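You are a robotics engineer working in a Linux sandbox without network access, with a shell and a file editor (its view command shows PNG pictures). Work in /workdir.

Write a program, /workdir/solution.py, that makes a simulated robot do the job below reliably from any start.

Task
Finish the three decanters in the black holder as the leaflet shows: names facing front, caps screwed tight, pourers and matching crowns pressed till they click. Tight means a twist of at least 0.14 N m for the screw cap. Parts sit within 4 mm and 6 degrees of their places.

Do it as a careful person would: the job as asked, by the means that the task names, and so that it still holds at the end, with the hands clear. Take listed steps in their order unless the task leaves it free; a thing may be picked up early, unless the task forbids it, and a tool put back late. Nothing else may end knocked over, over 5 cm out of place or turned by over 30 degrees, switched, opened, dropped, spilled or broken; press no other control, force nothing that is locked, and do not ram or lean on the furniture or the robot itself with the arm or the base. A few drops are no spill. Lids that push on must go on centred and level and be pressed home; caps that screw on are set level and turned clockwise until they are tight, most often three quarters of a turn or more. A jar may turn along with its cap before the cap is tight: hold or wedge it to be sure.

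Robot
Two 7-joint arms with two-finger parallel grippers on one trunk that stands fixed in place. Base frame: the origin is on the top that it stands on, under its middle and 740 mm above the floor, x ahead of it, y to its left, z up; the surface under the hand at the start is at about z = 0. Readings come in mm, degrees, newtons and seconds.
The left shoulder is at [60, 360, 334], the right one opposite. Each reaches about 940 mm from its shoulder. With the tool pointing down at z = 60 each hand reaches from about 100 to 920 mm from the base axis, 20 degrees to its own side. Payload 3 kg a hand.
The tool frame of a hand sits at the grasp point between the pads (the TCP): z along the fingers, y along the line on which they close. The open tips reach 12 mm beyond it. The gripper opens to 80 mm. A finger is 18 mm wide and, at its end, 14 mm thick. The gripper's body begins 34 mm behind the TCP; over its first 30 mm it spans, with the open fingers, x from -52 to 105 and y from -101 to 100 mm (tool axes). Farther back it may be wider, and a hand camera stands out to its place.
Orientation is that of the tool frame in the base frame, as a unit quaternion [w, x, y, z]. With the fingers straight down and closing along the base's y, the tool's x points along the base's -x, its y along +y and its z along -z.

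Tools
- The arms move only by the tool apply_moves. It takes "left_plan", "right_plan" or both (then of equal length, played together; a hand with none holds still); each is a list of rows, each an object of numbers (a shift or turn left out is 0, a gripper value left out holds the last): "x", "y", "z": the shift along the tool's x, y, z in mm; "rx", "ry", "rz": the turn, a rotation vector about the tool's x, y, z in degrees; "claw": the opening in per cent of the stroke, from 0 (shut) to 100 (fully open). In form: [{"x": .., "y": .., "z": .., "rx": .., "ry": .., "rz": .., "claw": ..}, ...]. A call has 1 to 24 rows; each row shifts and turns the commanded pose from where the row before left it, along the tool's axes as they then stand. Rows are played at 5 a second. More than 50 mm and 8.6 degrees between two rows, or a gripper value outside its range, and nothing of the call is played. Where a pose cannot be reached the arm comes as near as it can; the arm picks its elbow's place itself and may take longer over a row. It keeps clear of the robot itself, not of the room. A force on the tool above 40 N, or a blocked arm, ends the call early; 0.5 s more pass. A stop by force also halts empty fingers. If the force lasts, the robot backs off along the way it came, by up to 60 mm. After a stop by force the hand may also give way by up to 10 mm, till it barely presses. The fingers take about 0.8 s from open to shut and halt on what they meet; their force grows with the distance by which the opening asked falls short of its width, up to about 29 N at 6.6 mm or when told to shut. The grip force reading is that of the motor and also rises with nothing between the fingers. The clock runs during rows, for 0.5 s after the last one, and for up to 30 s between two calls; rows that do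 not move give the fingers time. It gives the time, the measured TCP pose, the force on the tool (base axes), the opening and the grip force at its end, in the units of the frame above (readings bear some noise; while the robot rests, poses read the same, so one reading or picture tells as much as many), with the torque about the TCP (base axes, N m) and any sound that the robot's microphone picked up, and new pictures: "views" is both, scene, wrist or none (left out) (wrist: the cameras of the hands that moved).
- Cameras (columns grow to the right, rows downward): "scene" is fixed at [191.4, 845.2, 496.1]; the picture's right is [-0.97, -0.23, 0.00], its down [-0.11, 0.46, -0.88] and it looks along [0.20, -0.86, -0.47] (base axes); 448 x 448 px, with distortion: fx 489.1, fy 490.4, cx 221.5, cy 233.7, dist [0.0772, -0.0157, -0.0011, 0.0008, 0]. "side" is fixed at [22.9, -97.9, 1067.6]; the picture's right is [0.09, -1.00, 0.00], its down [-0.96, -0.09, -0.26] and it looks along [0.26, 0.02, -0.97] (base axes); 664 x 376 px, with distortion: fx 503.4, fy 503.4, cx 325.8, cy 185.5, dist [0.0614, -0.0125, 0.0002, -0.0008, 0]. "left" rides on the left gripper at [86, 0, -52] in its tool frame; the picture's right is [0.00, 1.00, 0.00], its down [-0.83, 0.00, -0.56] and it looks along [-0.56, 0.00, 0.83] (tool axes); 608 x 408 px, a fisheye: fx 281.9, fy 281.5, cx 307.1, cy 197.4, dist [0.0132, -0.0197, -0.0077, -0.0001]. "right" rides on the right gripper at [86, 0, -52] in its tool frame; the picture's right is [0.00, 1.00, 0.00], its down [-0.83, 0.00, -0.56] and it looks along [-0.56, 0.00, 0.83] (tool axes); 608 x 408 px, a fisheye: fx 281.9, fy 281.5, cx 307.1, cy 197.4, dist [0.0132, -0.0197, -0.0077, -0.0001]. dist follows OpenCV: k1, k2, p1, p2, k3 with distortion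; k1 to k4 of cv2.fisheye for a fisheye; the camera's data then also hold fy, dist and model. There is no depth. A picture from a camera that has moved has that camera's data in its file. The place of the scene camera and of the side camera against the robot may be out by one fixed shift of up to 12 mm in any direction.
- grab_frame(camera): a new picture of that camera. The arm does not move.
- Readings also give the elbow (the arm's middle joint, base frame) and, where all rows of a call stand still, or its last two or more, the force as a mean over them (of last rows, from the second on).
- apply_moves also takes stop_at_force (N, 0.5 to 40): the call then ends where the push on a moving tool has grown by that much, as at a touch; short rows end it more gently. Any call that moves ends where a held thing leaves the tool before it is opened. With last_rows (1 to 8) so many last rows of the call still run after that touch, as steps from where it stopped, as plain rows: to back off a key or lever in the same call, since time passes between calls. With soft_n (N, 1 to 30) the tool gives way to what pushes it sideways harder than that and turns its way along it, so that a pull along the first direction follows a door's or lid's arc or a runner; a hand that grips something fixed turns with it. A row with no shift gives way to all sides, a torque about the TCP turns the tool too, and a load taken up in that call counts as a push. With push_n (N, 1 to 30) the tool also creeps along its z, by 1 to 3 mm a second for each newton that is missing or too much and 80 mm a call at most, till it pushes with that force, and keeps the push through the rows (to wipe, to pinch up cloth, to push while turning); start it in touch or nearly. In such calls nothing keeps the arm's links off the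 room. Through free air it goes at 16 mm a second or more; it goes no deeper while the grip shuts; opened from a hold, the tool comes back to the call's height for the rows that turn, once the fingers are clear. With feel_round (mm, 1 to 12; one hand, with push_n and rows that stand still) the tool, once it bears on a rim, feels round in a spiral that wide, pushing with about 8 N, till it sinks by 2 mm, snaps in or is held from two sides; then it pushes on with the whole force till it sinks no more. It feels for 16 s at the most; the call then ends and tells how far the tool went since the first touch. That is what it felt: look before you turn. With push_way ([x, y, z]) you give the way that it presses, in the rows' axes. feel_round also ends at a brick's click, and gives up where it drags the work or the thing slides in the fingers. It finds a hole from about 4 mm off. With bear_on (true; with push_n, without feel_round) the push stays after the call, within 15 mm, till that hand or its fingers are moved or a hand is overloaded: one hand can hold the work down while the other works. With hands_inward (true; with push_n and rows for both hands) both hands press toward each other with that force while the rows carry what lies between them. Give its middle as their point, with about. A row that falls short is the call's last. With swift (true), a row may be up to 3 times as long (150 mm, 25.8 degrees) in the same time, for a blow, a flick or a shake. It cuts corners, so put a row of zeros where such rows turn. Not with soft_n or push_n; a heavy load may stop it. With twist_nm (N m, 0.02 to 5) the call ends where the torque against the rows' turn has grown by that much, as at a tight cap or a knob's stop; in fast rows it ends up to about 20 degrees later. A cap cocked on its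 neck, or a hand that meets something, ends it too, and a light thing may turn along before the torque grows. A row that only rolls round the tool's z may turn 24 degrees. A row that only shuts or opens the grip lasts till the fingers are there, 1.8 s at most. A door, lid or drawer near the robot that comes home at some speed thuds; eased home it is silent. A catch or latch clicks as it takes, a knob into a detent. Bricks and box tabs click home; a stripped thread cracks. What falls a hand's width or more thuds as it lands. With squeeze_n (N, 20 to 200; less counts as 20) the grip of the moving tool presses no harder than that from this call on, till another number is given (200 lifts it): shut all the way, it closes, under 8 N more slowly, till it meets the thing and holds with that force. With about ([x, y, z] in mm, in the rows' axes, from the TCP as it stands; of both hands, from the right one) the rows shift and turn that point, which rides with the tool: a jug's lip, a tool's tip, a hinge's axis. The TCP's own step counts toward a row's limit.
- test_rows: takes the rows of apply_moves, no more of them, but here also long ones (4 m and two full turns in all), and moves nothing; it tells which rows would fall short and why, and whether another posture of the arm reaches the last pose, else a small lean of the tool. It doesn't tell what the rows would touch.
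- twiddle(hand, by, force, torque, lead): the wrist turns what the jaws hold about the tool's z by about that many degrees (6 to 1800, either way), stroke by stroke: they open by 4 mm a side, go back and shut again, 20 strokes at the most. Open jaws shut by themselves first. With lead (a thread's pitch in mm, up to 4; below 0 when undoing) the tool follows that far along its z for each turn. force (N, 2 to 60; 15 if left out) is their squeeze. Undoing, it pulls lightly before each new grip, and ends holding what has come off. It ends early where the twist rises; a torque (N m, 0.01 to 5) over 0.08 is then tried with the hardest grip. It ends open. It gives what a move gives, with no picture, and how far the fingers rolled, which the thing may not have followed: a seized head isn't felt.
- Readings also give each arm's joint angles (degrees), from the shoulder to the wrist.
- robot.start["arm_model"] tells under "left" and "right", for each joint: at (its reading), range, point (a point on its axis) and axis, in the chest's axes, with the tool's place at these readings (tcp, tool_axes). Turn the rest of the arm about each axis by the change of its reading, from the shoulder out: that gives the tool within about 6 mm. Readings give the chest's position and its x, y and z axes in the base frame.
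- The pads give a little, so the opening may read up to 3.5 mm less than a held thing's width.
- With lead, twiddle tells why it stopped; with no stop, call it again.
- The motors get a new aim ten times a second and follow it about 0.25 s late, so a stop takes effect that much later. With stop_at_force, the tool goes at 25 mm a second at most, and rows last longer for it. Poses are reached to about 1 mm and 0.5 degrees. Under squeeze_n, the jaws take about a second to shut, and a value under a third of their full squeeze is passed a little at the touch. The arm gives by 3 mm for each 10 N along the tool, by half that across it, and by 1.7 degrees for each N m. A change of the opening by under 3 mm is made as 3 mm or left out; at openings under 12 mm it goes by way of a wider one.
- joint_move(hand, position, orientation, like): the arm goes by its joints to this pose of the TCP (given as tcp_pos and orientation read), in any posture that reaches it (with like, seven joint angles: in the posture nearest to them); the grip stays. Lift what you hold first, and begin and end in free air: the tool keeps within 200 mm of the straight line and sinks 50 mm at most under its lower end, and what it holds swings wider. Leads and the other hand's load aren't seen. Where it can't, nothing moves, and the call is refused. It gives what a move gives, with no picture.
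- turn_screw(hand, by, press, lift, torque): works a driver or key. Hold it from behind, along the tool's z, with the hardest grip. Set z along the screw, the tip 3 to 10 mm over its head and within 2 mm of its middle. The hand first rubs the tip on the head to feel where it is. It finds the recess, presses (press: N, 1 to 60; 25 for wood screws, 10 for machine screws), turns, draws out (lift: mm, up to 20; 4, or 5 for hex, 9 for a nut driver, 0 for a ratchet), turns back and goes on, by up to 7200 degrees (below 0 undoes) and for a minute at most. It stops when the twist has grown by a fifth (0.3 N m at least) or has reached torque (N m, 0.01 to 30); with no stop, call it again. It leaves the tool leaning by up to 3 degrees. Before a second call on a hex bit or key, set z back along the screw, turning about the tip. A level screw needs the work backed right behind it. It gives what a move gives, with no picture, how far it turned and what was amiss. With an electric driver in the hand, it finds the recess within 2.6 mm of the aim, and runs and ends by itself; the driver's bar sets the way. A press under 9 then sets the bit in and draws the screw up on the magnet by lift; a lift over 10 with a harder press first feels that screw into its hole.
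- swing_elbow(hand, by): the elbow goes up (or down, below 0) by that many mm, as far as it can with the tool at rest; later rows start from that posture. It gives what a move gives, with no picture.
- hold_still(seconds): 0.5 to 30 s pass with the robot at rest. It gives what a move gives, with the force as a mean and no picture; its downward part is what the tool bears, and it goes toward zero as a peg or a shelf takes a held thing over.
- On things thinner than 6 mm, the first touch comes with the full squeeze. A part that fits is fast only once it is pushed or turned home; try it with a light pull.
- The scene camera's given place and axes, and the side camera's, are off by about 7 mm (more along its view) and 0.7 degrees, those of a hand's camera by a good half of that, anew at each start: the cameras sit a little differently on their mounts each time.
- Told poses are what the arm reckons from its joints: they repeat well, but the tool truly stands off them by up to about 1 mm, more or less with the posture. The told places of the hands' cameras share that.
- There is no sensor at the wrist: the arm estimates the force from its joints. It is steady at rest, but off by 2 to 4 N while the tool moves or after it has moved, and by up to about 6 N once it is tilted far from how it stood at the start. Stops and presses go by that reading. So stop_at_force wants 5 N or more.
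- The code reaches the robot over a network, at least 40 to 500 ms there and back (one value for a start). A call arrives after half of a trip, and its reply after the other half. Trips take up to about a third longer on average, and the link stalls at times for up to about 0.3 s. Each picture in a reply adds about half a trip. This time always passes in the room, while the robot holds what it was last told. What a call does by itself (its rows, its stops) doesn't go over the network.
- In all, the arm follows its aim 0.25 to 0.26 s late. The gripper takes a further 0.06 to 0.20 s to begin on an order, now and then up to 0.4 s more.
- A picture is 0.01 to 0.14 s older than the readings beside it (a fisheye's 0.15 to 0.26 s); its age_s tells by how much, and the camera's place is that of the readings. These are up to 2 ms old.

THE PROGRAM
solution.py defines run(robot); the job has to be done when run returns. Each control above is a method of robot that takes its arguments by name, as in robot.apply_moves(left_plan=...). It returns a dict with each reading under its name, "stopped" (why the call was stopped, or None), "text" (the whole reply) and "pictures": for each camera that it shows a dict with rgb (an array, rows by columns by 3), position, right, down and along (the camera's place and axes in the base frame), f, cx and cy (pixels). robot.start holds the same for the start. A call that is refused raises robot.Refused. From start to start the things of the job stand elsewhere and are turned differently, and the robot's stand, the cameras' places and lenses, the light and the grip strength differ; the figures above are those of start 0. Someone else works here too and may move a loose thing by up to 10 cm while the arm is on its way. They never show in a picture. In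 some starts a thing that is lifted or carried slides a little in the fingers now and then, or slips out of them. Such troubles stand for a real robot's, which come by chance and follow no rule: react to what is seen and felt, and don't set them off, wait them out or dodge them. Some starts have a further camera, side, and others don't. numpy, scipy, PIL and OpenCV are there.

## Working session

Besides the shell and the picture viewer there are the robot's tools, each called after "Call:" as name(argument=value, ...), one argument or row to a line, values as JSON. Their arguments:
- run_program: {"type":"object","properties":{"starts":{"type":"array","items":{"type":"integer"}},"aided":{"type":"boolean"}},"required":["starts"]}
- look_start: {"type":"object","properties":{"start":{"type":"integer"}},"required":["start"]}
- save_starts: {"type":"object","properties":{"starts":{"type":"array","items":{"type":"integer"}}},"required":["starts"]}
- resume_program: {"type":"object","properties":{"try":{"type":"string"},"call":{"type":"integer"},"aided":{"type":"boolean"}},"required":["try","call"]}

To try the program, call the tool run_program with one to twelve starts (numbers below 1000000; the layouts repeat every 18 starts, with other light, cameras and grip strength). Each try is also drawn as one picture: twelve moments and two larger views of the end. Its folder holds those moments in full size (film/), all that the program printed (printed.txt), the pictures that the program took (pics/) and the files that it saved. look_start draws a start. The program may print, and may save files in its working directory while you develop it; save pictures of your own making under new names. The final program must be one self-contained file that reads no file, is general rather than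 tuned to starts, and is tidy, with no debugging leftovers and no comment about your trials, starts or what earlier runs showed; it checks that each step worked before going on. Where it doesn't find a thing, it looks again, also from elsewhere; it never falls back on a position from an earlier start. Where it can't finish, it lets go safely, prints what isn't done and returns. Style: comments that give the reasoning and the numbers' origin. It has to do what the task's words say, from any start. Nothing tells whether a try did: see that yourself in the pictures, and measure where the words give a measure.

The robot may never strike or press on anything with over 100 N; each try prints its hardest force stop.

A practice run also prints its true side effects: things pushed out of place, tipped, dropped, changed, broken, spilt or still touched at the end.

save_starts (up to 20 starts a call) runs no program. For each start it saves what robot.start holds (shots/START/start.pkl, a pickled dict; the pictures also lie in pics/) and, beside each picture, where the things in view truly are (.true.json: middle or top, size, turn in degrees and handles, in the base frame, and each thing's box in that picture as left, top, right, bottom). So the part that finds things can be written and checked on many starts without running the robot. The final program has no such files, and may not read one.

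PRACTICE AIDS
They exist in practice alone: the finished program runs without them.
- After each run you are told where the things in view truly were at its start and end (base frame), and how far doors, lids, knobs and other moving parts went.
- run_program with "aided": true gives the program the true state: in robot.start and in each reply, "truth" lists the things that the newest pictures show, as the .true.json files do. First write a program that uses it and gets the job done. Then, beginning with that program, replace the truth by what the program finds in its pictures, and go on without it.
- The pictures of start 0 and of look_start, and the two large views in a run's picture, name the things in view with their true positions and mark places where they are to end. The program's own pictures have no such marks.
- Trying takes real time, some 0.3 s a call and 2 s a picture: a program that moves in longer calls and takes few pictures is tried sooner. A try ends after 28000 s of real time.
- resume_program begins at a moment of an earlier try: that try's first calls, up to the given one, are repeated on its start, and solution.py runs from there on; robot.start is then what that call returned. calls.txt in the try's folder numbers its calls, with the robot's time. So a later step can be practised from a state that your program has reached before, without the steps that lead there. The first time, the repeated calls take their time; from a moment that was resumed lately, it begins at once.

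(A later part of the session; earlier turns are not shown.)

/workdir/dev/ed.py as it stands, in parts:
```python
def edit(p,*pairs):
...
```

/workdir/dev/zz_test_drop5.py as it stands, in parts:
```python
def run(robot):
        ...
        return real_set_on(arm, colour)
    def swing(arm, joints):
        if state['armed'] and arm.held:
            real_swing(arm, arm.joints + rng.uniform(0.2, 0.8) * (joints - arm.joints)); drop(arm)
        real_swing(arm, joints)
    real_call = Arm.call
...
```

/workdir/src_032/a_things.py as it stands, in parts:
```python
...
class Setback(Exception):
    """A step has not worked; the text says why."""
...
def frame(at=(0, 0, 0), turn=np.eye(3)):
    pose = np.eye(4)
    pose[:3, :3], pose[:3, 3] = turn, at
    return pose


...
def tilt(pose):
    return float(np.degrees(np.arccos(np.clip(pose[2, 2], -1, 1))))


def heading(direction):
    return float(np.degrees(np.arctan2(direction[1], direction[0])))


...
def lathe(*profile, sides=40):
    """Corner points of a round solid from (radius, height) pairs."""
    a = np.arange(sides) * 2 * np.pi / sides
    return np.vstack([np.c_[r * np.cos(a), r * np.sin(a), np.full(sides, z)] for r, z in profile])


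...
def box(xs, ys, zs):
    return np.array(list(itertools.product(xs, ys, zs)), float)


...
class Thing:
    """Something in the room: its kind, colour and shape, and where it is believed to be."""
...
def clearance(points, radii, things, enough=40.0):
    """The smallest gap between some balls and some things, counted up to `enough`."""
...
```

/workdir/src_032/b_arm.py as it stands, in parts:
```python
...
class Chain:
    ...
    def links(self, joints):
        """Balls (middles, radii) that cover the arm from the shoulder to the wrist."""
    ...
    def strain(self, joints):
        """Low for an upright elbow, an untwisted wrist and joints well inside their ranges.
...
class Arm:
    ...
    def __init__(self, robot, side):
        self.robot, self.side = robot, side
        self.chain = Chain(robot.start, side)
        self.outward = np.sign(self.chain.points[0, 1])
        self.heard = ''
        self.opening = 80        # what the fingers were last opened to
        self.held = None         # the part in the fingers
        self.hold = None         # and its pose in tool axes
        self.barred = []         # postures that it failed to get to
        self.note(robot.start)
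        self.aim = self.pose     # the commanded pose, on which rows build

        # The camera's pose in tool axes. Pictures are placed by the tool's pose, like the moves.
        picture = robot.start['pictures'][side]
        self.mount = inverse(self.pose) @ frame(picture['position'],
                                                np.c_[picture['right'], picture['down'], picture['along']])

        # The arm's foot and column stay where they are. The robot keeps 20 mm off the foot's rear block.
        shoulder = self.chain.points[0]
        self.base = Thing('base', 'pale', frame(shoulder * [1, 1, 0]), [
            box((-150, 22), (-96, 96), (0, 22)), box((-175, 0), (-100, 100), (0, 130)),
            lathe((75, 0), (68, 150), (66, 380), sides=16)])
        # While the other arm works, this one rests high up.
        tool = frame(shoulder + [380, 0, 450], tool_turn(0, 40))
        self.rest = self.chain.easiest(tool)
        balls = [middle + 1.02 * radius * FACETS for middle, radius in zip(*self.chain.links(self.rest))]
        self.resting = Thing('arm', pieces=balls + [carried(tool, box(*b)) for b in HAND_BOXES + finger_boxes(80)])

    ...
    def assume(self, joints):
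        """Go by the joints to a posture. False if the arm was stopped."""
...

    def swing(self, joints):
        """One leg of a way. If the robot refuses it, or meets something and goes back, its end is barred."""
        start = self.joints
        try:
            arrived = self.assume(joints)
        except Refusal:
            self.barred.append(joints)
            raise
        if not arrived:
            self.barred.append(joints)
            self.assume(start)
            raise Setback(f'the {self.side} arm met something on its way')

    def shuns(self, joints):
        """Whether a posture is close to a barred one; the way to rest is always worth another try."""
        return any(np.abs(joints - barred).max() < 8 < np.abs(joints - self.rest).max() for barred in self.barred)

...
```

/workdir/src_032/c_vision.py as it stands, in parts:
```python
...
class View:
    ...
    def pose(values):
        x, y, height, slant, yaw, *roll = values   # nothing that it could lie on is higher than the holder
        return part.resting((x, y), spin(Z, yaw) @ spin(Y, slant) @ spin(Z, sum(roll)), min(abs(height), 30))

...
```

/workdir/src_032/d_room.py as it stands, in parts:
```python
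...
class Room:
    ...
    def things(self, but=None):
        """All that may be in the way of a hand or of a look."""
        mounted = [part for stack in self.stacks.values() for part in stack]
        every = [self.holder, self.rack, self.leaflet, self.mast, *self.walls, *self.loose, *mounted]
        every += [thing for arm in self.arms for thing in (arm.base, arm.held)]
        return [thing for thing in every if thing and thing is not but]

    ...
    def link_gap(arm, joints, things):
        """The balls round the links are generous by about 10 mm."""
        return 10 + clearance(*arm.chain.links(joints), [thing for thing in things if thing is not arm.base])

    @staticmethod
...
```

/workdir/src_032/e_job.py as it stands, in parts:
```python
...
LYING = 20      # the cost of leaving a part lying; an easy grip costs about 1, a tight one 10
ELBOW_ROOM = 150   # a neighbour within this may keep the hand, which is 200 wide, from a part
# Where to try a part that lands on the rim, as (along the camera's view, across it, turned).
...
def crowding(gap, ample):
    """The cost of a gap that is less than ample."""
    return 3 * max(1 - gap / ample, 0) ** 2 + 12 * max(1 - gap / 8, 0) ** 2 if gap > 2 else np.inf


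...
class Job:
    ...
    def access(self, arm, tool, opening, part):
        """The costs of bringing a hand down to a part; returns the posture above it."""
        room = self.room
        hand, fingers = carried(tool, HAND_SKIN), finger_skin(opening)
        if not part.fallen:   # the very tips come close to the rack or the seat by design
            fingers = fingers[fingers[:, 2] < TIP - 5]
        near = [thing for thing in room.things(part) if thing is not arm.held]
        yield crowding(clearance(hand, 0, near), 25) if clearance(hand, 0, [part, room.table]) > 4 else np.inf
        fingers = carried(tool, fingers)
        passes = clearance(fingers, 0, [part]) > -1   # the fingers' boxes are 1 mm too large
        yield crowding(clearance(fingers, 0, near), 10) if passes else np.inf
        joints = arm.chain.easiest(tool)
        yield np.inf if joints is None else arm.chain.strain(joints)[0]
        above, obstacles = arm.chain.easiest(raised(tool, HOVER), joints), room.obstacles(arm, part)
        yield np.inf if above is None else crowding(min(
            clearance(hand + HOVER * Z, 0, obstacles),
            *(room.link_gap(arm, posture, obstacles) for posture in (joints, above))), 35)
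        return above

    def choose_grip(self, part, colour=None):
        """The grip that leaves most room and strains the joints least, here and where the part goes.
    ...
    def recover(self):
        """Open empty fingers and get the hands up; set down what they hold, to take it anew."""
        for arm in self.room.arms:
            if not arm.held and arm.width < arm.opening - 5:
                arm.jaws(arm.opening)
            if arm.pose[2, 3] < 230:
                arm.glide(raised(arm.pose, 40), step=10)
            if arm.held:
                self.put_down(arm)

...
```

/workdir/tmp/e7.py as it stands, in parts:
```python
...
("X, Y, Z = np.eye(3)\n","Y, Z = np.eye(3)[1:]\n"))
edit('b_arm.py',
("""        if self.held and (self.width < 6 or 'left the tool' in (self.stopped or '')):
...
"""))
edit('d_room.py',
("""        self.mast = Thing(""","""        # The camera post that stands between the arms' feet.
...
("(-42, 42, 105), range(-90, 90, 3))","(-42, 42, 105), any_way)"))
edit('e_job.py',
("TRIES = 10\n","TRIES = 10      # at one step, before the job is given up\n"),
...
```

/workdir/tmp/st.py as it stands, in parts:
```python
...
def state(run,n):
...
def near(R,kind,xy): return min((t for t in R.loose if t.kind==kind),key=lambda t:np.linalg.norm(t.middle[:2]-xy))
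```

```bash
cat /tmp/bash_jobs.1000/4a17a2524240/stdout; cat /tmp/bash_jobs.1000/4a17a2524240/stderr | tail; cd /workdir; sort -k1,1n tmp/pa.txt | awk '{for(i=1;i<=NF;i++) if($i=="cheapest" && $(i+1)>4) print}'
```

```text
real	9m2.679s
0 pourer [ 245. -370.] left 25 -15 cheapest 1.41 col 23
1 pourer [ 245. -270.] left 35 -10 cheapest 0.94 col 30
1 pourer [ 245. -325.] left -5 -25 cheapest 3.93 col 30
2 pourer [ 245. -370.] left 25 -15 cheapest 1.40 col 23
3 pourer [ 245. -270.] left 35 -10 cheapest 0.95 col 30
3 pourer [ 245. -325.] left 5 -25 cheapest 3.89 col 31
4 pourer [ 245. -270.] left 35 -10 cheapest 0.94 col 30
4 pourer [ 245. -325.] left -10 -25 cheapest 3.84 col 32
5 collar [ 200. -248.] left -105 5 cheapest 2.23 col 25
5 pourer [ 245. -370.] left 25 -15 cheapest 1.41 col 23
6 pourer [ 245. -375.] left 30 -20 cheapest 2.41 col 34
7 pourer [ 245. -370.] left 25 -15 cheapest 1.41 col 23
8 pourer [ 245. -370.] left 25 -15 cheapest 1.46 col 23
9 collar [ 54. 151.] right 0 -25 cheapest 7.96 col 31
9 pourer [ 245. -270.] left 35 -10 cheapest 0.94 col 30
9 pourer [ 245. -325.] left -10 -25 cheapest 3.83 col 32
10 pourer [ 245. -370.] left 25 -15 cheapest 1.40 col 23
11 pourer [ 245. -370.] left 25 -15 cheapest 1.41 col 23
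12 pourer [ 245. -370.] left 25 -15 cheapest 1.45 col 23
13 pourer [ 245. -370.] left 25 -15 cheapest 1.40 col 23
14 pourer [ 245. -270.] left 35 -10 cheapest 0.95 col 30
14 pourer [ 245. -325.] left 30 -25 cheapest 3.93 col 32
15 pourer [ 245. -325.] left 40 -20 cheapest 4.18 col 32
16 pourer [ 245. -370.] left 25 -15 cheapest 1.41 col 23
17 collar [191. 220.] right -15 -5 cheapest 1.47 col 27
17 pourer [ 245. -270.] left 35 -10 cheapest 0.94 col 30
17 pourer [ 245. -325.] left 5 -25 cheapest 4.17 col 31
0 collar [ 360. -102.] right -5 -10 cheapest 4.61 col 60
0 collar [391.  21.] left 0 0 cheapest 5.84 col 60
0 green decanter [405. 116.] right 5 30 cheapest 4.69 col 60
1 collar [369. 153.] left 180 15 cheapest 4.13 col 60
1 red decanter [314. 480.] right -100 -30 cheapest 4.38 col 60
2 green crown [ 474. -195.] left 0 10 cheapest 18.90 col 60
3 collar [448. -38.] left -25 15 cheapest 22.50 col 60
3 red decanter [275. 476.] right -85 -30 cheapest 4.55 col 46
5 red decanter [433. 359.] left -90 10 cheapest 6.18 col 60
8 collar [168.  94.] right 0 -15 cheapest 4.16 col 60
9 collar [ 54. 151.] right 0 -25 cheapest 7.96 col 31
9 collar [199. -54.] right 5 0 cheapest 4.16 col 60
9 red decanter [472. 418.] left 95 -25 cheapest 5.05 col 60
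10 red decanter [530. 292.] left 110 -25 cheapest 4.04 col 60
11 cap [ 298. -509.] right 0 -25 cheapest 4.69 col 60
11 collar [424.  64.] left 25 10 cheapest 4.76 col 60
12 collar [491.   4.] left 10 20 cheapest 13.91 col 60
13 cap [ 277. -494.] right -10 -30 cheapest 5.56 col 60
15 cap [ 318. -350.] left 115 -20 cheapest 4.03 col 60
15 collar [167. -99.] left -95 -25 cheapest 4.91 col 60
15 pourer [ 245. -325.] left 40 -20 cheapest 4.18 col 32
17 pourer [ 245. -325.] left 5 -25 cheapest 4.17 col 31
17 red decanter [488. 428.] left 105 -20 cheapest 4.15 col 60
```

```bash
cd /workdir && python3 - <<'E'
import sys; sys.path.insert(0,'dev'); from ed import edit
edit('b_arm.py',(('    def swing(self, joints):','    def shuns'),'''    def swing(self, joints, halvings=2):
        """One leg of a way. If the arm meets something it goes back, and the leg's end is barred.

        With a load, the robot refuses long legs that pass near a straight wrist, but takes their halves.
        """
        start = self.joints
        try:
            arrived = self.assume(joints)
        except Refusal:
            if not halvings or not self.held:
                self.barred.append(joints)
                raise
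            for goal in ((start + joints) / 2, joints):
                self.swing(goal, halvings - 1)
            return
        if not arrived:
            self.barred.append(joints)
            self.assume(start)
            raise Setback(f'the {self.side} arm met something on its way')

'''))
edit('e_job.py',
('''        yield crowding(clearance(hand, 0, near), 25) if clearance(hand, 0, [part, room.table]) > 4 else np.inf
''','''        off_columns = min(np.linalg.norm(hand[:, :2] - each.base.pose[:2, 3], axis=1).min() for each in room.arms)
        free = off_columns > COLUMN and clearance(hand, 0, [part, room.table]) > 4
        yield crowding(clearance(hand, 0, near), 25) if free else np.inf
'''),
('''        yield np.inf if joints is None else arm.chain.strain(joints)[0]
''','''        strain = np.inf if joints is None else arm.chain.strain(joints)[0]
        yield strain + LYING * (strain > 7)   # rather than contort the arm, shift the part first
'''),
('''ELBOW_ROOM = 150 ''','''COLUMN = 88     # an arm's column has a radius of 68; within 20 of it the robot swings its elbow about
ELBOW_ROOM = 150 '''),
('''            if arm.pose[2, 3] < 230:
''','''            if arm.pose[2, 3] < 230 and not isinstance(self.setback, Refusal):
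'''))
E
cp dev/zz_test_drop5.py src/zz_test.py; sed -i 's/def swing(arm, joints):/def swing(arm, joints, halvings=2):/; s/^        real_swing(arm, joints)$/        real_swing(arm, joints, halvings)/' src/zz_test.py; cp src/zz_test.py dev/zz_test_drop5.py; python3 build.py
cat > tmp/r76f.py <<'E'
exec(open('tmp/st.py').read())
import off
def dbg(m,*a): print(m)
for run,n,kind,xy in (('032_start76',67,'cap',(329,-276)),('032_start81',53,'pourer',(186,-228))):
    J,R=state(run,n); p=near(R,kind,xy); print(p.middle,tilt(p.pose))
    if run.endswith('76'):
        J2,R2=state(run,68); p.pose=near(R2,kind,xy).pose
    arm,above,op,tool=J.choose_grip(p); print(arm.side,above.round(),heading(-tool[:3,0]),np.degrees(np.arcsin(-tool[2,0])))
E
python3 tmp/r76f.py
```

```text
1814 lines
[ 329.20761933 -275.88111543   16.66515118] 90.11401364760064
left [ 69.  39.  -2. 100.  -1.  33.  14.] -53.93967220273913 8.0
[ 186.41606527 -227.73757125   12.87569034] 94.60349930328107
left [56. 46. 18. 90. 11. 74. 37.] -28.93838663397174 -36.0
```

```bash
cd /workdir && grep -n "\.base" src/*.py; python3 - <<'E'
import sys; sys.path.insert(0,'dev'); from ed import edit
edit('b_arm.py',('''        self.base = Thing('base', 'pale', frame(shoulder * [1, 1, 0]), [
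            box((-150, 22), (-96, 96), (0, 22)), box((-175, 0), (-100, 100), (0, 130)),
            lathe((75, 0), (68, 150), (66, 380), sides=16)])
''','''        stand = frame(shoulder * [1, 1, 0])
        self.foot = Thing('foot', 'pale', stand, [box((-150, 22), (-96, 96), (0, 22)),
                                                  box((-175, 0), (-100, 100), (0, 130))])
        self.column = Thing('column', 'pale', stand, [lathe((75, 0), (68, 150), (66, 380), sides=16)])
'''))
edit('d_room.py',('(arm.base, arm.held)','(arm.foot, arm.column, arm.held)'),
('''        return 10 + clearance(*arm.chain.links(joints), [thing for thing in things if thing is not arm.base])
''','''        others = [thing for thing in things if thing not in (arm.foot, arm.column)]
        return 10 + clearance(*arm.chain.links(joints), others)
'''))
edit('e_job.py',
('''        off_columns = min(np.linalg.norm(hand[:, :2] - each.base.pose[:2, 3], axis=1).min() for each in room.arms)
        free = off_columns > COLUMN and clearance(hand, 0, [part, room.table]) > 4
''','''        free = (clearance(hand, 0, [part, room.table]) > 4   # closer to a column, the robot swings its elbow about
                and clearance(hand, 0, [each.column for each in room.arms]) > 19)
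'''),
('''COLUMN = 88     # an arm's column has a radius of 68; within 20 of it the robot swings its elbow about
''',''))
E
python3 tmp/r76f.py; python3 build.py; awk 'length>118' src/[a-e]*.py | grep -v DBG
```

```text
src/b_arm.py:153:        self.base = Thing('base', 'pale', frame(shoulder * [1, 1, 0]), [
src/d_room.py:39:        every += [thing for arm in self.arms for thing in (arm.base, arm.held)]
src/d_room.py:62:        return 10 + clearance(*arm.chain.links(joints), [thing for thing in things if thing is not arm.base])
src/e_job.py:120:        off_columns = min(np.linalg.norm(hand[:, :2] - each.base.pose[:2, 3], axis=1).min() for each in room.arms)
[ 329.20761933 -275.88111543   16.66515118] 90.11401364760064
left [ 69.  39.  -2. 100.  -1.  33.  14.] -53.93967220273913 8.0
[ 186.41606527 -227.73757125   12.87569034] 94.60349930328107
left [ 28.  42.  49. 129.  25.  -2.  98.] 61.06161336602827 -36.0
1815 lines
```

Call:
run_program(
  starts=[76,81,82,83,84,85],
  aided=true,
)

```text
start 76: the program ran to its end; ended at 1312 s after 645 calls; force stops 0; side effects: none; picture: runs/034_start76/film.png
truly, at the start (base frame, mm): red decanter middle [476.0, 349.0, 68.0], turned -70.0 degrees; neck collar middle [496.0, 271.0, 6.0], turned -127.0 degrees; blue decanter middle [385.0, 235.0, 68.0], turned 3.0 degrees; neck collar middle [452.0, 179.0, 6.0], turned -171.0 degrees; green decanter middle [312.0, 347.0, 68.0], turned -39.0 degrees; neck collar middle [379.0, 69.0, 6.0], turned -177.0 degrees; pourer middle [245.0, -215.0, 15.0], turned -90.0 degrees; screw cap middle [337.0, -167.0, 18.0], turned -97.0 degrees; red crown middle [442.0, -261.0, 24.0], turned -85.0 degrees; pourer middle [245.0, -270.0, 15.0], turned -90.0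 degrees; screw cap middle [376.0, -292.0, 18.0], turned -95.0 degrees; blue crown middle [444.0, -354.0, 24.0], turned -79.0 degrees; pourer middle [245.0, -325.0, 15.0], turned -90.0 degrees; screw cap middle [367.0, -373.0, 18.0], turned -96.0 degrees; green crown middle [475.0, -149.0, 24.0], turned 168.0 degrees; decanter leaflet middle [620.0, 8.0, 133.0], turned -89.0 degrees
truly, at the end (base frame, mm): 
the red decanter has slipped out of the fingers
the fingers closed on 0.0 mm, which is not the red decanter
the fingers closed on 0.0 mm, which is not the red decanter
no hand gets at the decanter
no hand gets at the decanter
no hand gets at the decanter
no hand gets at the decanter
the fingers closed on 0.0 mm, which is not the red decanter
no hand gets at the decanter
no hand gets at the decanter
not done: decanter (red), collar (green), collar (blue), collar (red), pourer (green), pourer (blue), pourer (red), cap (green), cap (blue), cap (red), crown (green), crown (blue), crown (red)

start 81: the program ran to its end; ended at 1814 s after 964 calls; force stops 0; side effects: none; picture: runs/034_start81/film.png
truly, at the start (base frame, mm): red decanter middle [472.0, 418.0, 68.0], turned -88.0 degrees; neck collar middle [54.0, 151.0, 6.0], turned 153.0 degrees; blue decanter middle [226.0, 334.0, 68.0], turned 176.0 degrees; neck collar middle [199.0, -54.0, 6.0], turned 36.0 degrees; green decanter middle [307.0, 311.0, 68.0], turned -127.0 degrees; neck collar middle [437.0, 76.0, 6.0], turned 104.0 degrees; pourer middle [245.0, -215.0, 15.0], turned -90.0 degrees; screw cap middle [427.0, -156.0, 18.0], turned -56.0 degrees; red crown middle [480.0, -245.0, 24.0], turned -85.0 degrees; pourer middle [245.0, -270.0, 15.0], turned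 -90.0 degrees; screw cap middle [417.0, -299.0, 18.0], turned -120.0 degrees; blue crown middle [471.0, -382.0, 24.0], turned -54.0 degrees; pourer middle [245.0, -325.0, 15.0], turned -90.0 degrees; screw cap middle [350.0, -261.0, 18.0], turned -54.0 degrees; green crown middle [427.0, -38.0, 24.0], turned -81.0 degrees; decanter leaflet middle [628.0, 167.0, 133.0], turned -89.0 degrees
truly, at the end (base frame, mm): red decanter middle [295.0, 170.0, 76.0], turned -88.0 degrees; neck collar middle [295.0, -50.0, 120.0], turned -116.0 degrees; blue decanter middle [295.0, 60.0, 76.0], turned -89.0 degrees; neck collar middle [296.0, 170.0, 120.0], turned 173.0 degrees; green decanter middle [295.0, -50.0, 76.0], turned -89.0 degrees; neck collar middle [295.0, 60.0, 120.0], turned 166.0 degrees; pourer middle [295.0, -50.0, 145.0], turned -119.0 degrees; screw cap middle [295.0, 170.0, 145.0], turned -33.0 degrees; red crown middle [295.0, 170.0, 150.0], turned -82.0 degrees; pourer middle [295.0, 60.0, 145.0], turned -165.0 degrees; screw cap middle [295.0, 60.0, 145.0], turned -27.0 degrees; blue crown middle [295.0, 60.0, 150.0], turned 138.0 degrees; pourer middle [295.0, 170.0, 145.0], turned -148.0 degrees; screw cap middle [295.0, -50.0, 145.0], turned -174.0 degrees; green crown middle [295.0, -50.0, 150.0], turned 146.0 degrees
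the pourer has slipped out of the fingers
the cap has slipped out of the fingers
the cap has slipped out of the fingers
the green crown has slipped out of the fingers
the blue crown has slipped out of the fingers
the blue crown has slipped out of the fingers
done

start 82: the program ran to its end; ended at 1721 s after 853 calls; force stops 0; side effects: none; picture: runs/034_start82/film.png
truly, at the start (base frame, mm): red decanter middle [530.0, 292.0, 68.0], turned 1.0 degrees; neck collar middle [175.0, -243.0, 6.0], turned 62.0 degrees; blue decanter middle [135.0, 228.0, 68.0], turned -47.0 degrees; neck collar middle [400.0, 124.0, 6.0], turned -89.0 degrees; green decanter middle [342.0, 274.0, 68.0], turned -69.0 degrees; neck collar middle [178.0, -6.0, 6.0], turned -85.0 degrees; pourer middle [245.0, -315.0, 15.0], turned -90.0 degrees; screw cap middle [316.0, -279.0, 18.0], turned -91.0 degrees; red crown middle [499.0, -358.0, 24.0], turned -95.0 degrees; pourer middle [245.0, -370.0, 15.0], turned -90.0 degrees; screw cap middle [338.0, -363.0, 18.0], turned -154.0 degrees; blue crown middle [421.0, -340.0, 24.0], turned -88.0 degrees; pourer middle [245.0, -425.0, 15.0], turned -90.0 degrees; screw cap middle [426.0, -449.0, 18.0], turned -95.0 degrees; green crown middle [429.0, -201.0, 24.0], turned -116.0 degrees; decanter leaflet middle [576.0, -29.0, 133.0], turned -88.0 degrees
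truly, at the end (base frame, mm): red decanter middle [295.0, 70.0, 76.0], turned -90.0 degrees; neck collar middle [295.0, -41.0, 120.0], turned 63.0 degrees; blue decanter middle [295.0, -40.0, 76.0], turned 92.0 degrees; neck collar middle [295.0, -149.0, 120.0], turned -176.0 degrees; green decanter middle [295.0, -150.0, 76.0], turned 92.0 degrees; neck collar middle [296.0, 71.0, 120.0], turned -2.0 degrees; pourer middle [295.0, -150.0, 145.0], turned -28.0 degrees; screw cap middle [295.0, -150.0, 145.0], turned 31.0 degrees; red crown middle [295.0, 70.0, 150.0], turned 56.0 degrees; pourer middle [295.0, -40.0, 145.0], turned 159.0 degrees; screw cap middle [295.0, 70.0, 145.0], turned -28.0 degrees; blue crown middle [295.0, -40.0, 150.0], turned 32.0 degrees; pourer middle [295.0, 70.0, 145.0], turned 121.0 degrees; screw cap middle [295.0, -40.0, 145.0], turned 49.0 degrees; green crown middle [295.0, -150.0, 150.0], turned 123.0 degrees
the collar has slipped out of the fingers
the pourer has slipped out of the fingers
the pourer has slipped out of the fingers
the cap has slipped out of the fingers
the cap has slipped out of the fingers
the cap has slipped out of the fingers
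done

start 83: the program ran to its end; ended at 1586 s after 878 calls; force stops 0; side effects: none; picture: runs/034_start83/film.png
truly, at the start (base frame, mm): red decanter middle [481.0, 305.0, 68.0], turned -57.0 degrees; neck collar middle [424.0, 64.0, 6.0], turned -130.0 degrees; blue decanter middle [195.0, 176.0, 68.0], turned -59.0 degrees; neck collar middle [180.0, 43.0, 6.0], turned 23.0 degrees; green decanter middle [323.0, 204.0, 68.0], turned -105.0 degrees; neck collar middle [446.0, -189.0, 6.0], turned 15.0 degrees; pourer middle [245.0, -315.0, 15.0], turned -90.0 degrees; screw cap middle [334.0, -315.0, 18.0], turned -121.0 degrees; red crown middle [498.0, -343.0, 24.0], turned -89.0 degrees; pourer middle [245.0, -370.0, 15.0], turned -90.0 degrees; screw cap middle [339.0, -394.0, 18.0], turned -114.0 degrees; blue crown middle [438.0, -381.0, 24.0], turned -97.0 degrees; pourer middle [245.0, -425.0, 15.0], turned -90.0 degrees; screw cap middle [298.0, -509.0, 18.0], turned -171.0 degrees; green crown middle [432.0, -303.0, 24.0], turned -82.0 degrees; decanter leaflet middle [597.0, 41.0, 133.0], turned -90.0 degrees
truly, at the end (base frame, mm): red decanter middle [296.0, 69.0, 76.0], turned 90.0 degrees; neck collar middle [295.0, -151.0, 120.0], turned 81.0 degrees; blue decanter middle [295.0, -40.0, 76.0], turned -90.0 degrees; neck collar middle [295.0, 70.0, 120.0], turned 149.0 degrees; green decanter middle [295.0, -150.0, 76.0], turned -89.0 degrees; neck collar middle [296.0, -41.0, 120.0], turned -111.0 degrees; pourer middle [295.0, -150.0, 145.0], turned -29.0 degrees; screw cap middle [295.0, -150.0, 145.0], turned 120.0 degrees; red crown middle [296.0, 69.0, 150.0], turned 30.0 degrees; pourer middle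 [295.0, -40.0, 145.0], turned 120.0 degrees; screw cap middle [295.0, -40.0, 145.0], turned 6.0 degrees; blue crown middle [295.0, -40.0, 150.0], turned -7.0 degrees; pourer middle [296.0, 69.0, 145.0], turned 122.0 degrees; screw cap middle [296.0, 69.0, 145.0], turned -49.0 degrees; green crown middle [295.0, -150.0, 150.0], turned 37.0 degrees
the red decanter has slipped out of the fingers
the collar has slipped out of the fingers
the collar has slipped out of the fingers
the collar has slipped out of the fingers
the collar has slipped out of the fingers
done

start 84: the program ran to its end; ended at 1576 s after 840 calls; force stops 0; side effects: none; picture: runs/034_start84/film.png
truly, at the start (base frame, mm): red decanter middle [371.0, 303.0, 68.0], turned 44.0 degrees; neck collar middle [491.0, 4.0, 6.0], turned -167.0 degrees; blue decanter middle [155.0, 180.0, 68.0], turned 174.0 degrees; neck collar middle [180.0, -144.0, 6.0], turned 42.0 degrees; green decanter middle [422.0, 217.0, 68.0], turned -109.0 degrees; neck collar middle [366.0, 22.0, 6.0], turned -5.0 degrees; pourer middle [245.0, -315.0, 15.0], turned -90.0 degrees; screw cap middle [391.0, -329.0, 18.0], turned -81.0 degrees; red crown middle [542.0, -337.0, 24.0], turned -128.0 degrees; pourer middle [245.0, -370.0, 15.0], turned -90.0 degrees; screw cap middle [333.0, -335.0, 18.0], turned -80.0 degrees; blue crown middle [432.0, -428.0, 24.0], turned -104.0 degrees; pourer middle [245.0, -425.0, 15.0], turned -90.0 degrees; screw cap middle [315.0, -451.0, 18.0], turned -126.0 degrees; green crown middle [388.0, -228.0, 24.0], turned -67.0 degrees; decanter leaflet middle [630.0, -20.0, 133.0], turned -90.0 degrees
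truly, at the end (base frame, mm): red decanter middle [296.0, 70.0, 76.0], turned -89.0 degrees; neck collar middle [294.0, -150.0, 120.0], turned 101.0 degrees; blue decanter middle [295.0, -40.0, 76.0], turned -91.0 degrees; neck collar middle [296.0, 70.0, 120.0], turned -113.0 degrees; green decanter middle [295.0, -150.0, 76.0], turned 91.0 degrees; neck collar middle [296.0, -40.0, 120.0], turned 38.0 degrees; pourer middle [295.0, -150.0, 145.0], turned -29.0 degrees; screw cap middle [295.0, -150.0, 145.0], turned 41.0 degrees; red crown middle [295.0, 70.0, 150.0], turned -128.0 degrees; pourer middle [295.0, -40.0, 145.0], turned 120.0 degrees; screw cap middle [295.0, -40.0, 145.0], turned 74.0 degrees; blue crown middle [295.0, -40.0, 150.0], turned 16.0 degrees; pourer middle [295.0, 70.0, 145.0], turned -121.0 degrees; screw cap middle [295.0, 70.0, 145.0], turned 25.0 degrees; green crown middle [295.0, -150.0, 150.0], turned 173.0 degrees
the collar has slipped out of the fingers
the collar has slipped out of the fingers
the collar has slipped out of the fingers
the pourer has slipped out of the fingers
the pourer has slipped out of the fingers
the pourer did not click
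done

start 85: the program ran to its end; ended at 2012 s after 881 calls; force stops 0; side effects: none; picture: runs/034_start85/film.png
truly, at the start (base frame, mm): red decanter middle [323.0, 309.0, 68.0], turned -41.0 degrees; neck collar middle [504.0, 259.0, 6.0], turned 17.0 degrees; blue decanter middle [288.0, 210.0, 68.0], turned -39.0 degrees; neck collar middle [409.0, 99.0, 6.0], turned 89.0 degrees; green decanter middle [380.0, 198.0, 68.0], turned -102.0 degrees; neck collar middle [424.0, -2.0, 6.0], turned -169.0 degrees; pourer middle [245.0, -315.0, 15.0], turned -90.0 degrees; screw cap middle [426.0, -274.0, 18.0], turned -91.0 degrees; red crown middle [463.0, -348.0, 24.0], turned -107.0 degrees; pourer middle [245.0, -370.0, 15.0], turned -90.0 degrees; screw cap middle [356.0, -382.0, 18.0], turned -116.0 degrees; blue crown middle [437.0, -433.0, 24.0], turned 30.0 degrees; pourer middle [245.0, -425.0, 15.0], turned -90.0 degrees; screw cap middle [277.0, -494.0, 18.0], turned -97.0 degrees; green crown middle [425.0, -138.0, 24.0], turned -99.0 degrees; decanter leaflet middle [606.0, -51.0, 133.0], turned -96.0 degrees
truly, at the end (base frame, mm): red decanter middle [295.0, 70.0, 76.0], turned 91.0 degrees; neck collar middle [296.0, -39.0, 120.0], turned -70.0 degrees; blue decanter middle [295.0, -40.0, 76.0], turned -90.0 degrees; neck collar middle [295.0, 70.0, 120.0], turned -28.0 degrees; green decanter middle [295.0, -150.0, 76.0], turned -89.0 degrees; neck collar middle [296.0, -150.0, 120.0], turned -138.0 degrees; pourer middle [295.0, -150.0, 145.0], turned -30.0 degrees; screw cap middle [295.0, -150.0, 145.0], turned 179.0 degrees; red crown middle [295.0, 70.0, 150.0], turned 13.0 degrees; pourer middle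 [295.0, 70.0, 145.0], turned -28.0 degrees; screw cap middle [295.0, -40.0, 145.0], turned 4.0 degrees; blue crown middle [295.0, -40.0, 150.0], turned 150.0 degrees; pourer middle [295.0, -40.0, 145.0], turned -115.0 degrees; screw cap middle [295.0, 70.0, 145.0], turned 25.0 degrees; green crown middle [295.0, -150.0, 150.0], turned -69.0 degrees
the red decanter has slipped out of the fingers
the collar has slipped out of the fingers
the pourer has slipped out of the fingers
the pourer has slipped out of the fingers
the pourer has slipped out of the fingers
done
```

```bash
cd /workdir && awk '/DROP/{f=1} f' runs/034_start76/log.txt | grep -v "^   \. " | cut -c1-250 | head -70
```

```text
(no output)
```

View /workdir/runs/034_start76/film.png

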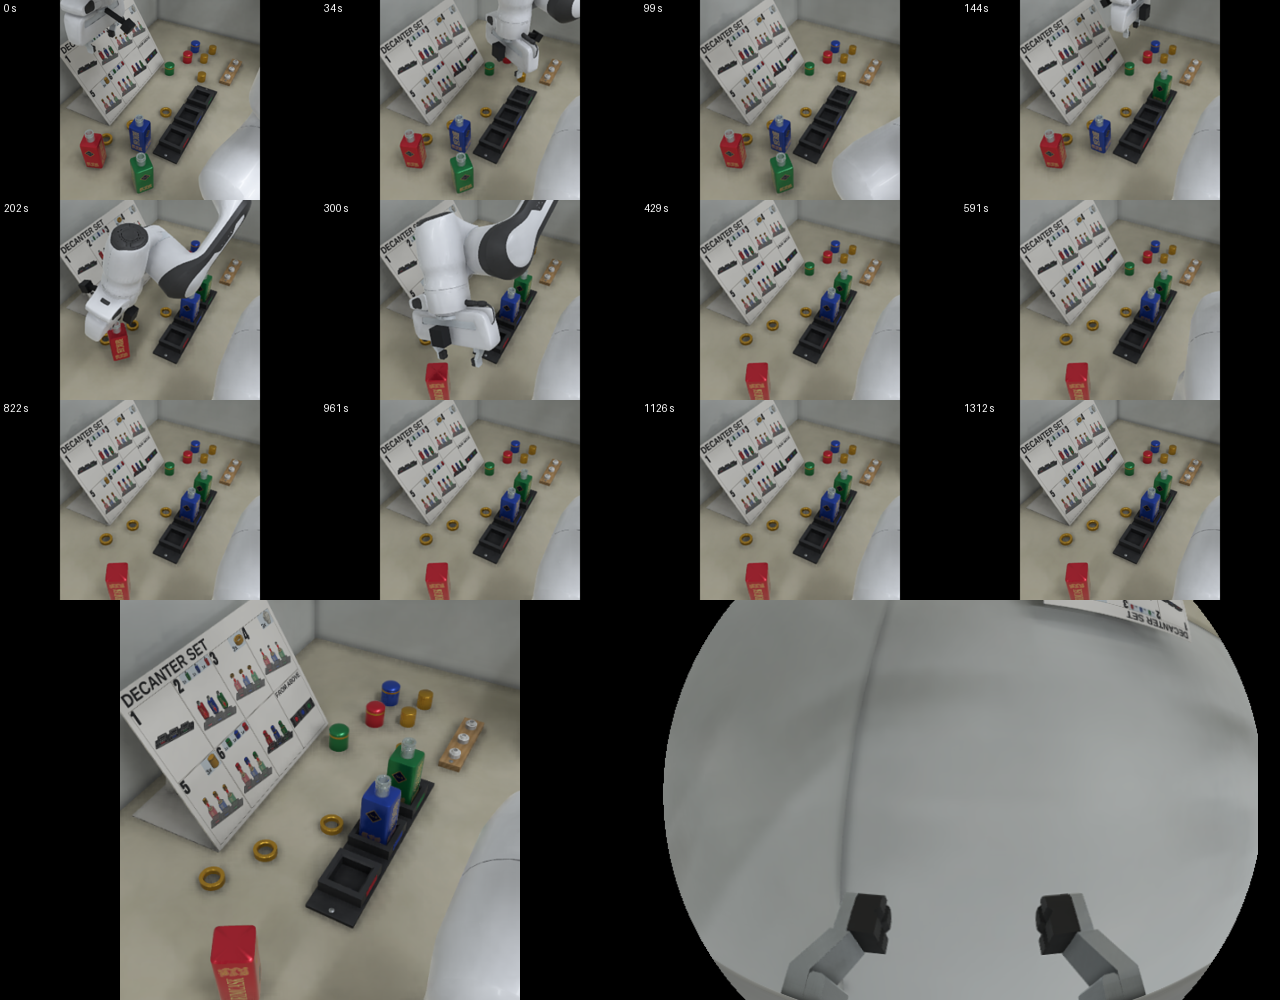

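```bash
cd /workdir && awk '/^pick red decanter/{f=1} f' runs/034_start76/log.txt | grep -v "^   \. #" | cut -c1-250 | head -120
```

```text
pick red decanter right yaw -115 lean -15 tilt 0 opening 56 | at [475.3, 347.7, 68.0] yaw 19.4 true [476.0, 349.0, 68.0] yaw -70.0 tilt 0
   . view 23 real 324 s
refit by [ 0.4  1.5 -0. ] like 0.8368421052631579 | at [475.7, 349.2, 68.0] yaw 19.8 true [476.0, 349.0, 68.0] yaw -70.0 tilt 0
came down: off [-0.07 -0.51 -0.12]
SETBACK the red decanter has slipped out of the fingers | at [295.8, 170.4, 123.7] yaw -179.4 true [197.0, 188.0, 36.0] yaw 79.0 tilt 110
   . view 24 real 355 s
   . view 25 real 362 s
   . view 26 real 368 s
search [('red decanter', 0.89, [224.0, 184.0, 46.0]), ('red decanter', 0.9, [224.0, 184.0, 45.0])]
   . view 27 real 388 s
   . view 28 real 393 s
   . view 29 real 398 s
   . view 30 real 408 s
examined red decanter in 4 views: tilt 70 az -12 like 0.8680083172904509 | at [224.5, 183.0, 46.8] yaw 67.6 true [197.0, 188.0, 36.0] yaw 79.0 tilt 110
   cheapest 2.26
pick red decanter right yaw -12 lean -4 tilt 70 opening 80 | at [224.5, 183.0, 46.8] yaw 67.6 true [197.0, 188.0, 36.0] yaw 79.0 tilt 110
   . view 31 real 434 s
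refit by [ 0.2 -0.2  0. ] like 0.8844086021505376 | at [224.7, 182.8, 46.8] yaw 67.6 true [197.0, 188.0, 36.0] yaw 79.0 tilt 110
came down: off [-0.15 -0.11  0.17]
   cheapest 3.78
put down red decanter at [336. 418.  86.] yaw 120 lean 60 tilt 6
touched 29.5 | at [335.4, 420.4, 99.7] yaw -149.7 true [338.0, 418.0, 69.0] yaw -150.0 tilt 175
   . view 32 real 478 s
   . view 33 real 484 s
   . view 34 real 496 s
   . view 35 real 509 s
examined red decanter in 4 views: tilt 0 az 32 like 0.8883158514880908 | at [340.0, 412.2, 98.1] yaw 33.1
   . view 36 real 541 s
   . view 37 real 550 s
   . view 38 real 561 s
   . view 39 real 566 s
   cheapest 1.22
pick red decanter right yaw -115 lean -15 tilt 0 opening 56 | at [340.0, 412.2, 98.1] yaw 123.1
   . view 40 real 587 s
refit by [ 0.  -0.5  0. ] like 0.7526315789473684 | at [340.0, 411.8, 98.1] yaw 119.6
came down: off [-0.8   0.27  0.52]
SETBACK the fingers closed on 0.0 mm, which is not the red decanter
   . view 41 real 605 s
   . view 42 real 615 s
   . view 43 real 627 s
search [('red decanter', 0.91, [341.0, 412.0, 99.0]), ('red decanter', 0.88, [341.0, 412.0, 68.0]), ('red decanter', 0.86, [340.0, 412.0, 68.0])]
   . view 44 real 660 s
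   . view 45 real 666 s
   . view 46 real 681 s
   . view 47 real 694 s
examined red decanter in 4 views: tilt 1 az 31 like 0.8944012777323221 | at [340.0, 411.7, 98.2] yaw 33.5
   . view 48 real 727 s
   . view 49 real 735 s
   . view 50 real 746 s
   . view 51 real 750 s
   cheapest 1.22
pick red decanter right yaw -115 lean -15 tilt 1 opening 56 | at [340.0, 411.7, 98.2] yaw 123.5
   . view 52 real 775 s
refit by [-0.  0.  0.] like 0.7736842105263158 | at [340.0, 411.7, 98.2] yaw 119.7
came down: off [-0.04 -0.01 -0.36]
SETBACK the fingers closed on 0.0 mm, which is not the red decanter
   . view 53 real 796 s
   . view 54 real 805 s
   . view 55 real 818 s
search [('red decanter', 0.86, [340.0, 411.0, 97.0]), ('red decanter', 0.86, [341.0, 412.0, 68.0]), ('red decanter', 0.87, [342.0, 412.0, 68.0])]
   . view 56 real 844 s
   . view 57 real 850 s
   . view 58 real 862 s
   . view 59 real 874 s
examined red decanter in 4 views: tilt 180 az -117 like 0.8955272122057278 | at [340.0, 411.7, 68.1] yaw 0.2
SETBACK no hand gets at the decanter
   . view 60 real 906 s
   . view 61 real 917 s
   . view 62 real 926 s
search [('red decanter', 0.88, [341.0, 411.0, 68.0]), ('red decanter', 0.87, [340.0, 412.0, 68.0]), ('red decanter', 0.88, [342.0, 412.0, 68.0])]
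   . view 63 real 954 s
   . view 64 real 960 s
   . view 65 real 971 s
   . view 66 real 986 s
examined red decanter in 4 views: tilt 179 az -115 like 0.9217479687750229 | at [339.8, 411.3, 68.2] yaw 0.9
SETBACK no hand gets at the decanter
   . view 67 real 1030 s
   . view 68 real 1039 s
   . view 69 real 1050 s
search [('red decanter', 0.87, [341.0, 412.0, 98.0]), ('red decanter', 0.86, [341.0, 412.0, 68.0]), ('red decanter', 0.85, [341.0, 413.0, 68.0])]
   . view 70 real 1072 s
   . view 71 real 1079 s
   . view 72 real 1089 s
   . view 73 real 1102 s
examined red decanter in 4 views: tilt 179 az -120 like 0.916263911139421 | at [339.7, 411.2, 68.2] yaw 0.7
SETBACK no hand gets at the decanter
   . view 74 real 1139 s
   . view 75 real 1150 s
   . view 76 real 1159 s
search [('red decanter', 0.86, [340.0, 411.0, 98.0]), ('red decanter', 0.9, [341.0, 411.0, 68.0]), ('red decanter', 0.85, [341.0, 412.0, 68.0])]
   . view 77 real 1185 s
   . view 78 real 1191 s
   . view 79 real 1204 s
   . view 80 real 1215 s
examined red decanter in 4 views: tilt 179 az -113 like 0.9089401287629862 | at [339.8, 411.3, 68.2] yaw 1.1
SETBACK no hand gets at the decanter
   . view 81 real 1244 s
   . view 82 real 1253 s
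   . view 83 real 1265 s
search [('red decanter', 0.87, [340.0, 412.0, 68.0]), ('red decanter', 0.86, [341.0, 411.0, 97.0]), ('red decanter', 0.86, [341.0, 412.0, 68.0])]
   . view 84 real 1290 s
   . view 85 real 1297 s
   . view 86 real 1308 s
   . view 87 real 1322 s
examined red decanter in 4 views: tilt 0 az -148 like 0.9009812726330471 | at [340.2, 412.3, 98.0] yaw 33.0
   . view 88 real 1347 s
   . view 89 real 1358 s
   . view 90 real 1370 s
   . view 91 real 1374 s
   cheapest 1.23
pick red decanter right yaw -115 lean -15 tilt 0 opening 56 | at [340.2, 412.3, 98.0] yaw 123.0
   . view 92 real 1395 s
refit by [-0.1 -0.4 -0. ] like 0.7135416666666666 | at [340.1, 411.9, 98.0] yaw 119.6
came down: off [-0.7   0.57 -0.23]
SETBACK the fingers closed on 0.0 mm, which is not the red decanter
   . view 93 real 1412 s
   . view 94 real 1421 s
   . view 95 real 1433 s
search [('red decanter', 0.88, [340.0, 412.0, 68.0]), ('red decanter', 0.87, [340.0, 411.0, 68.0]), ('red decanter', 0.89, [342.0, 412.0, 68.0])]
   . view 96 real 1460 s
```

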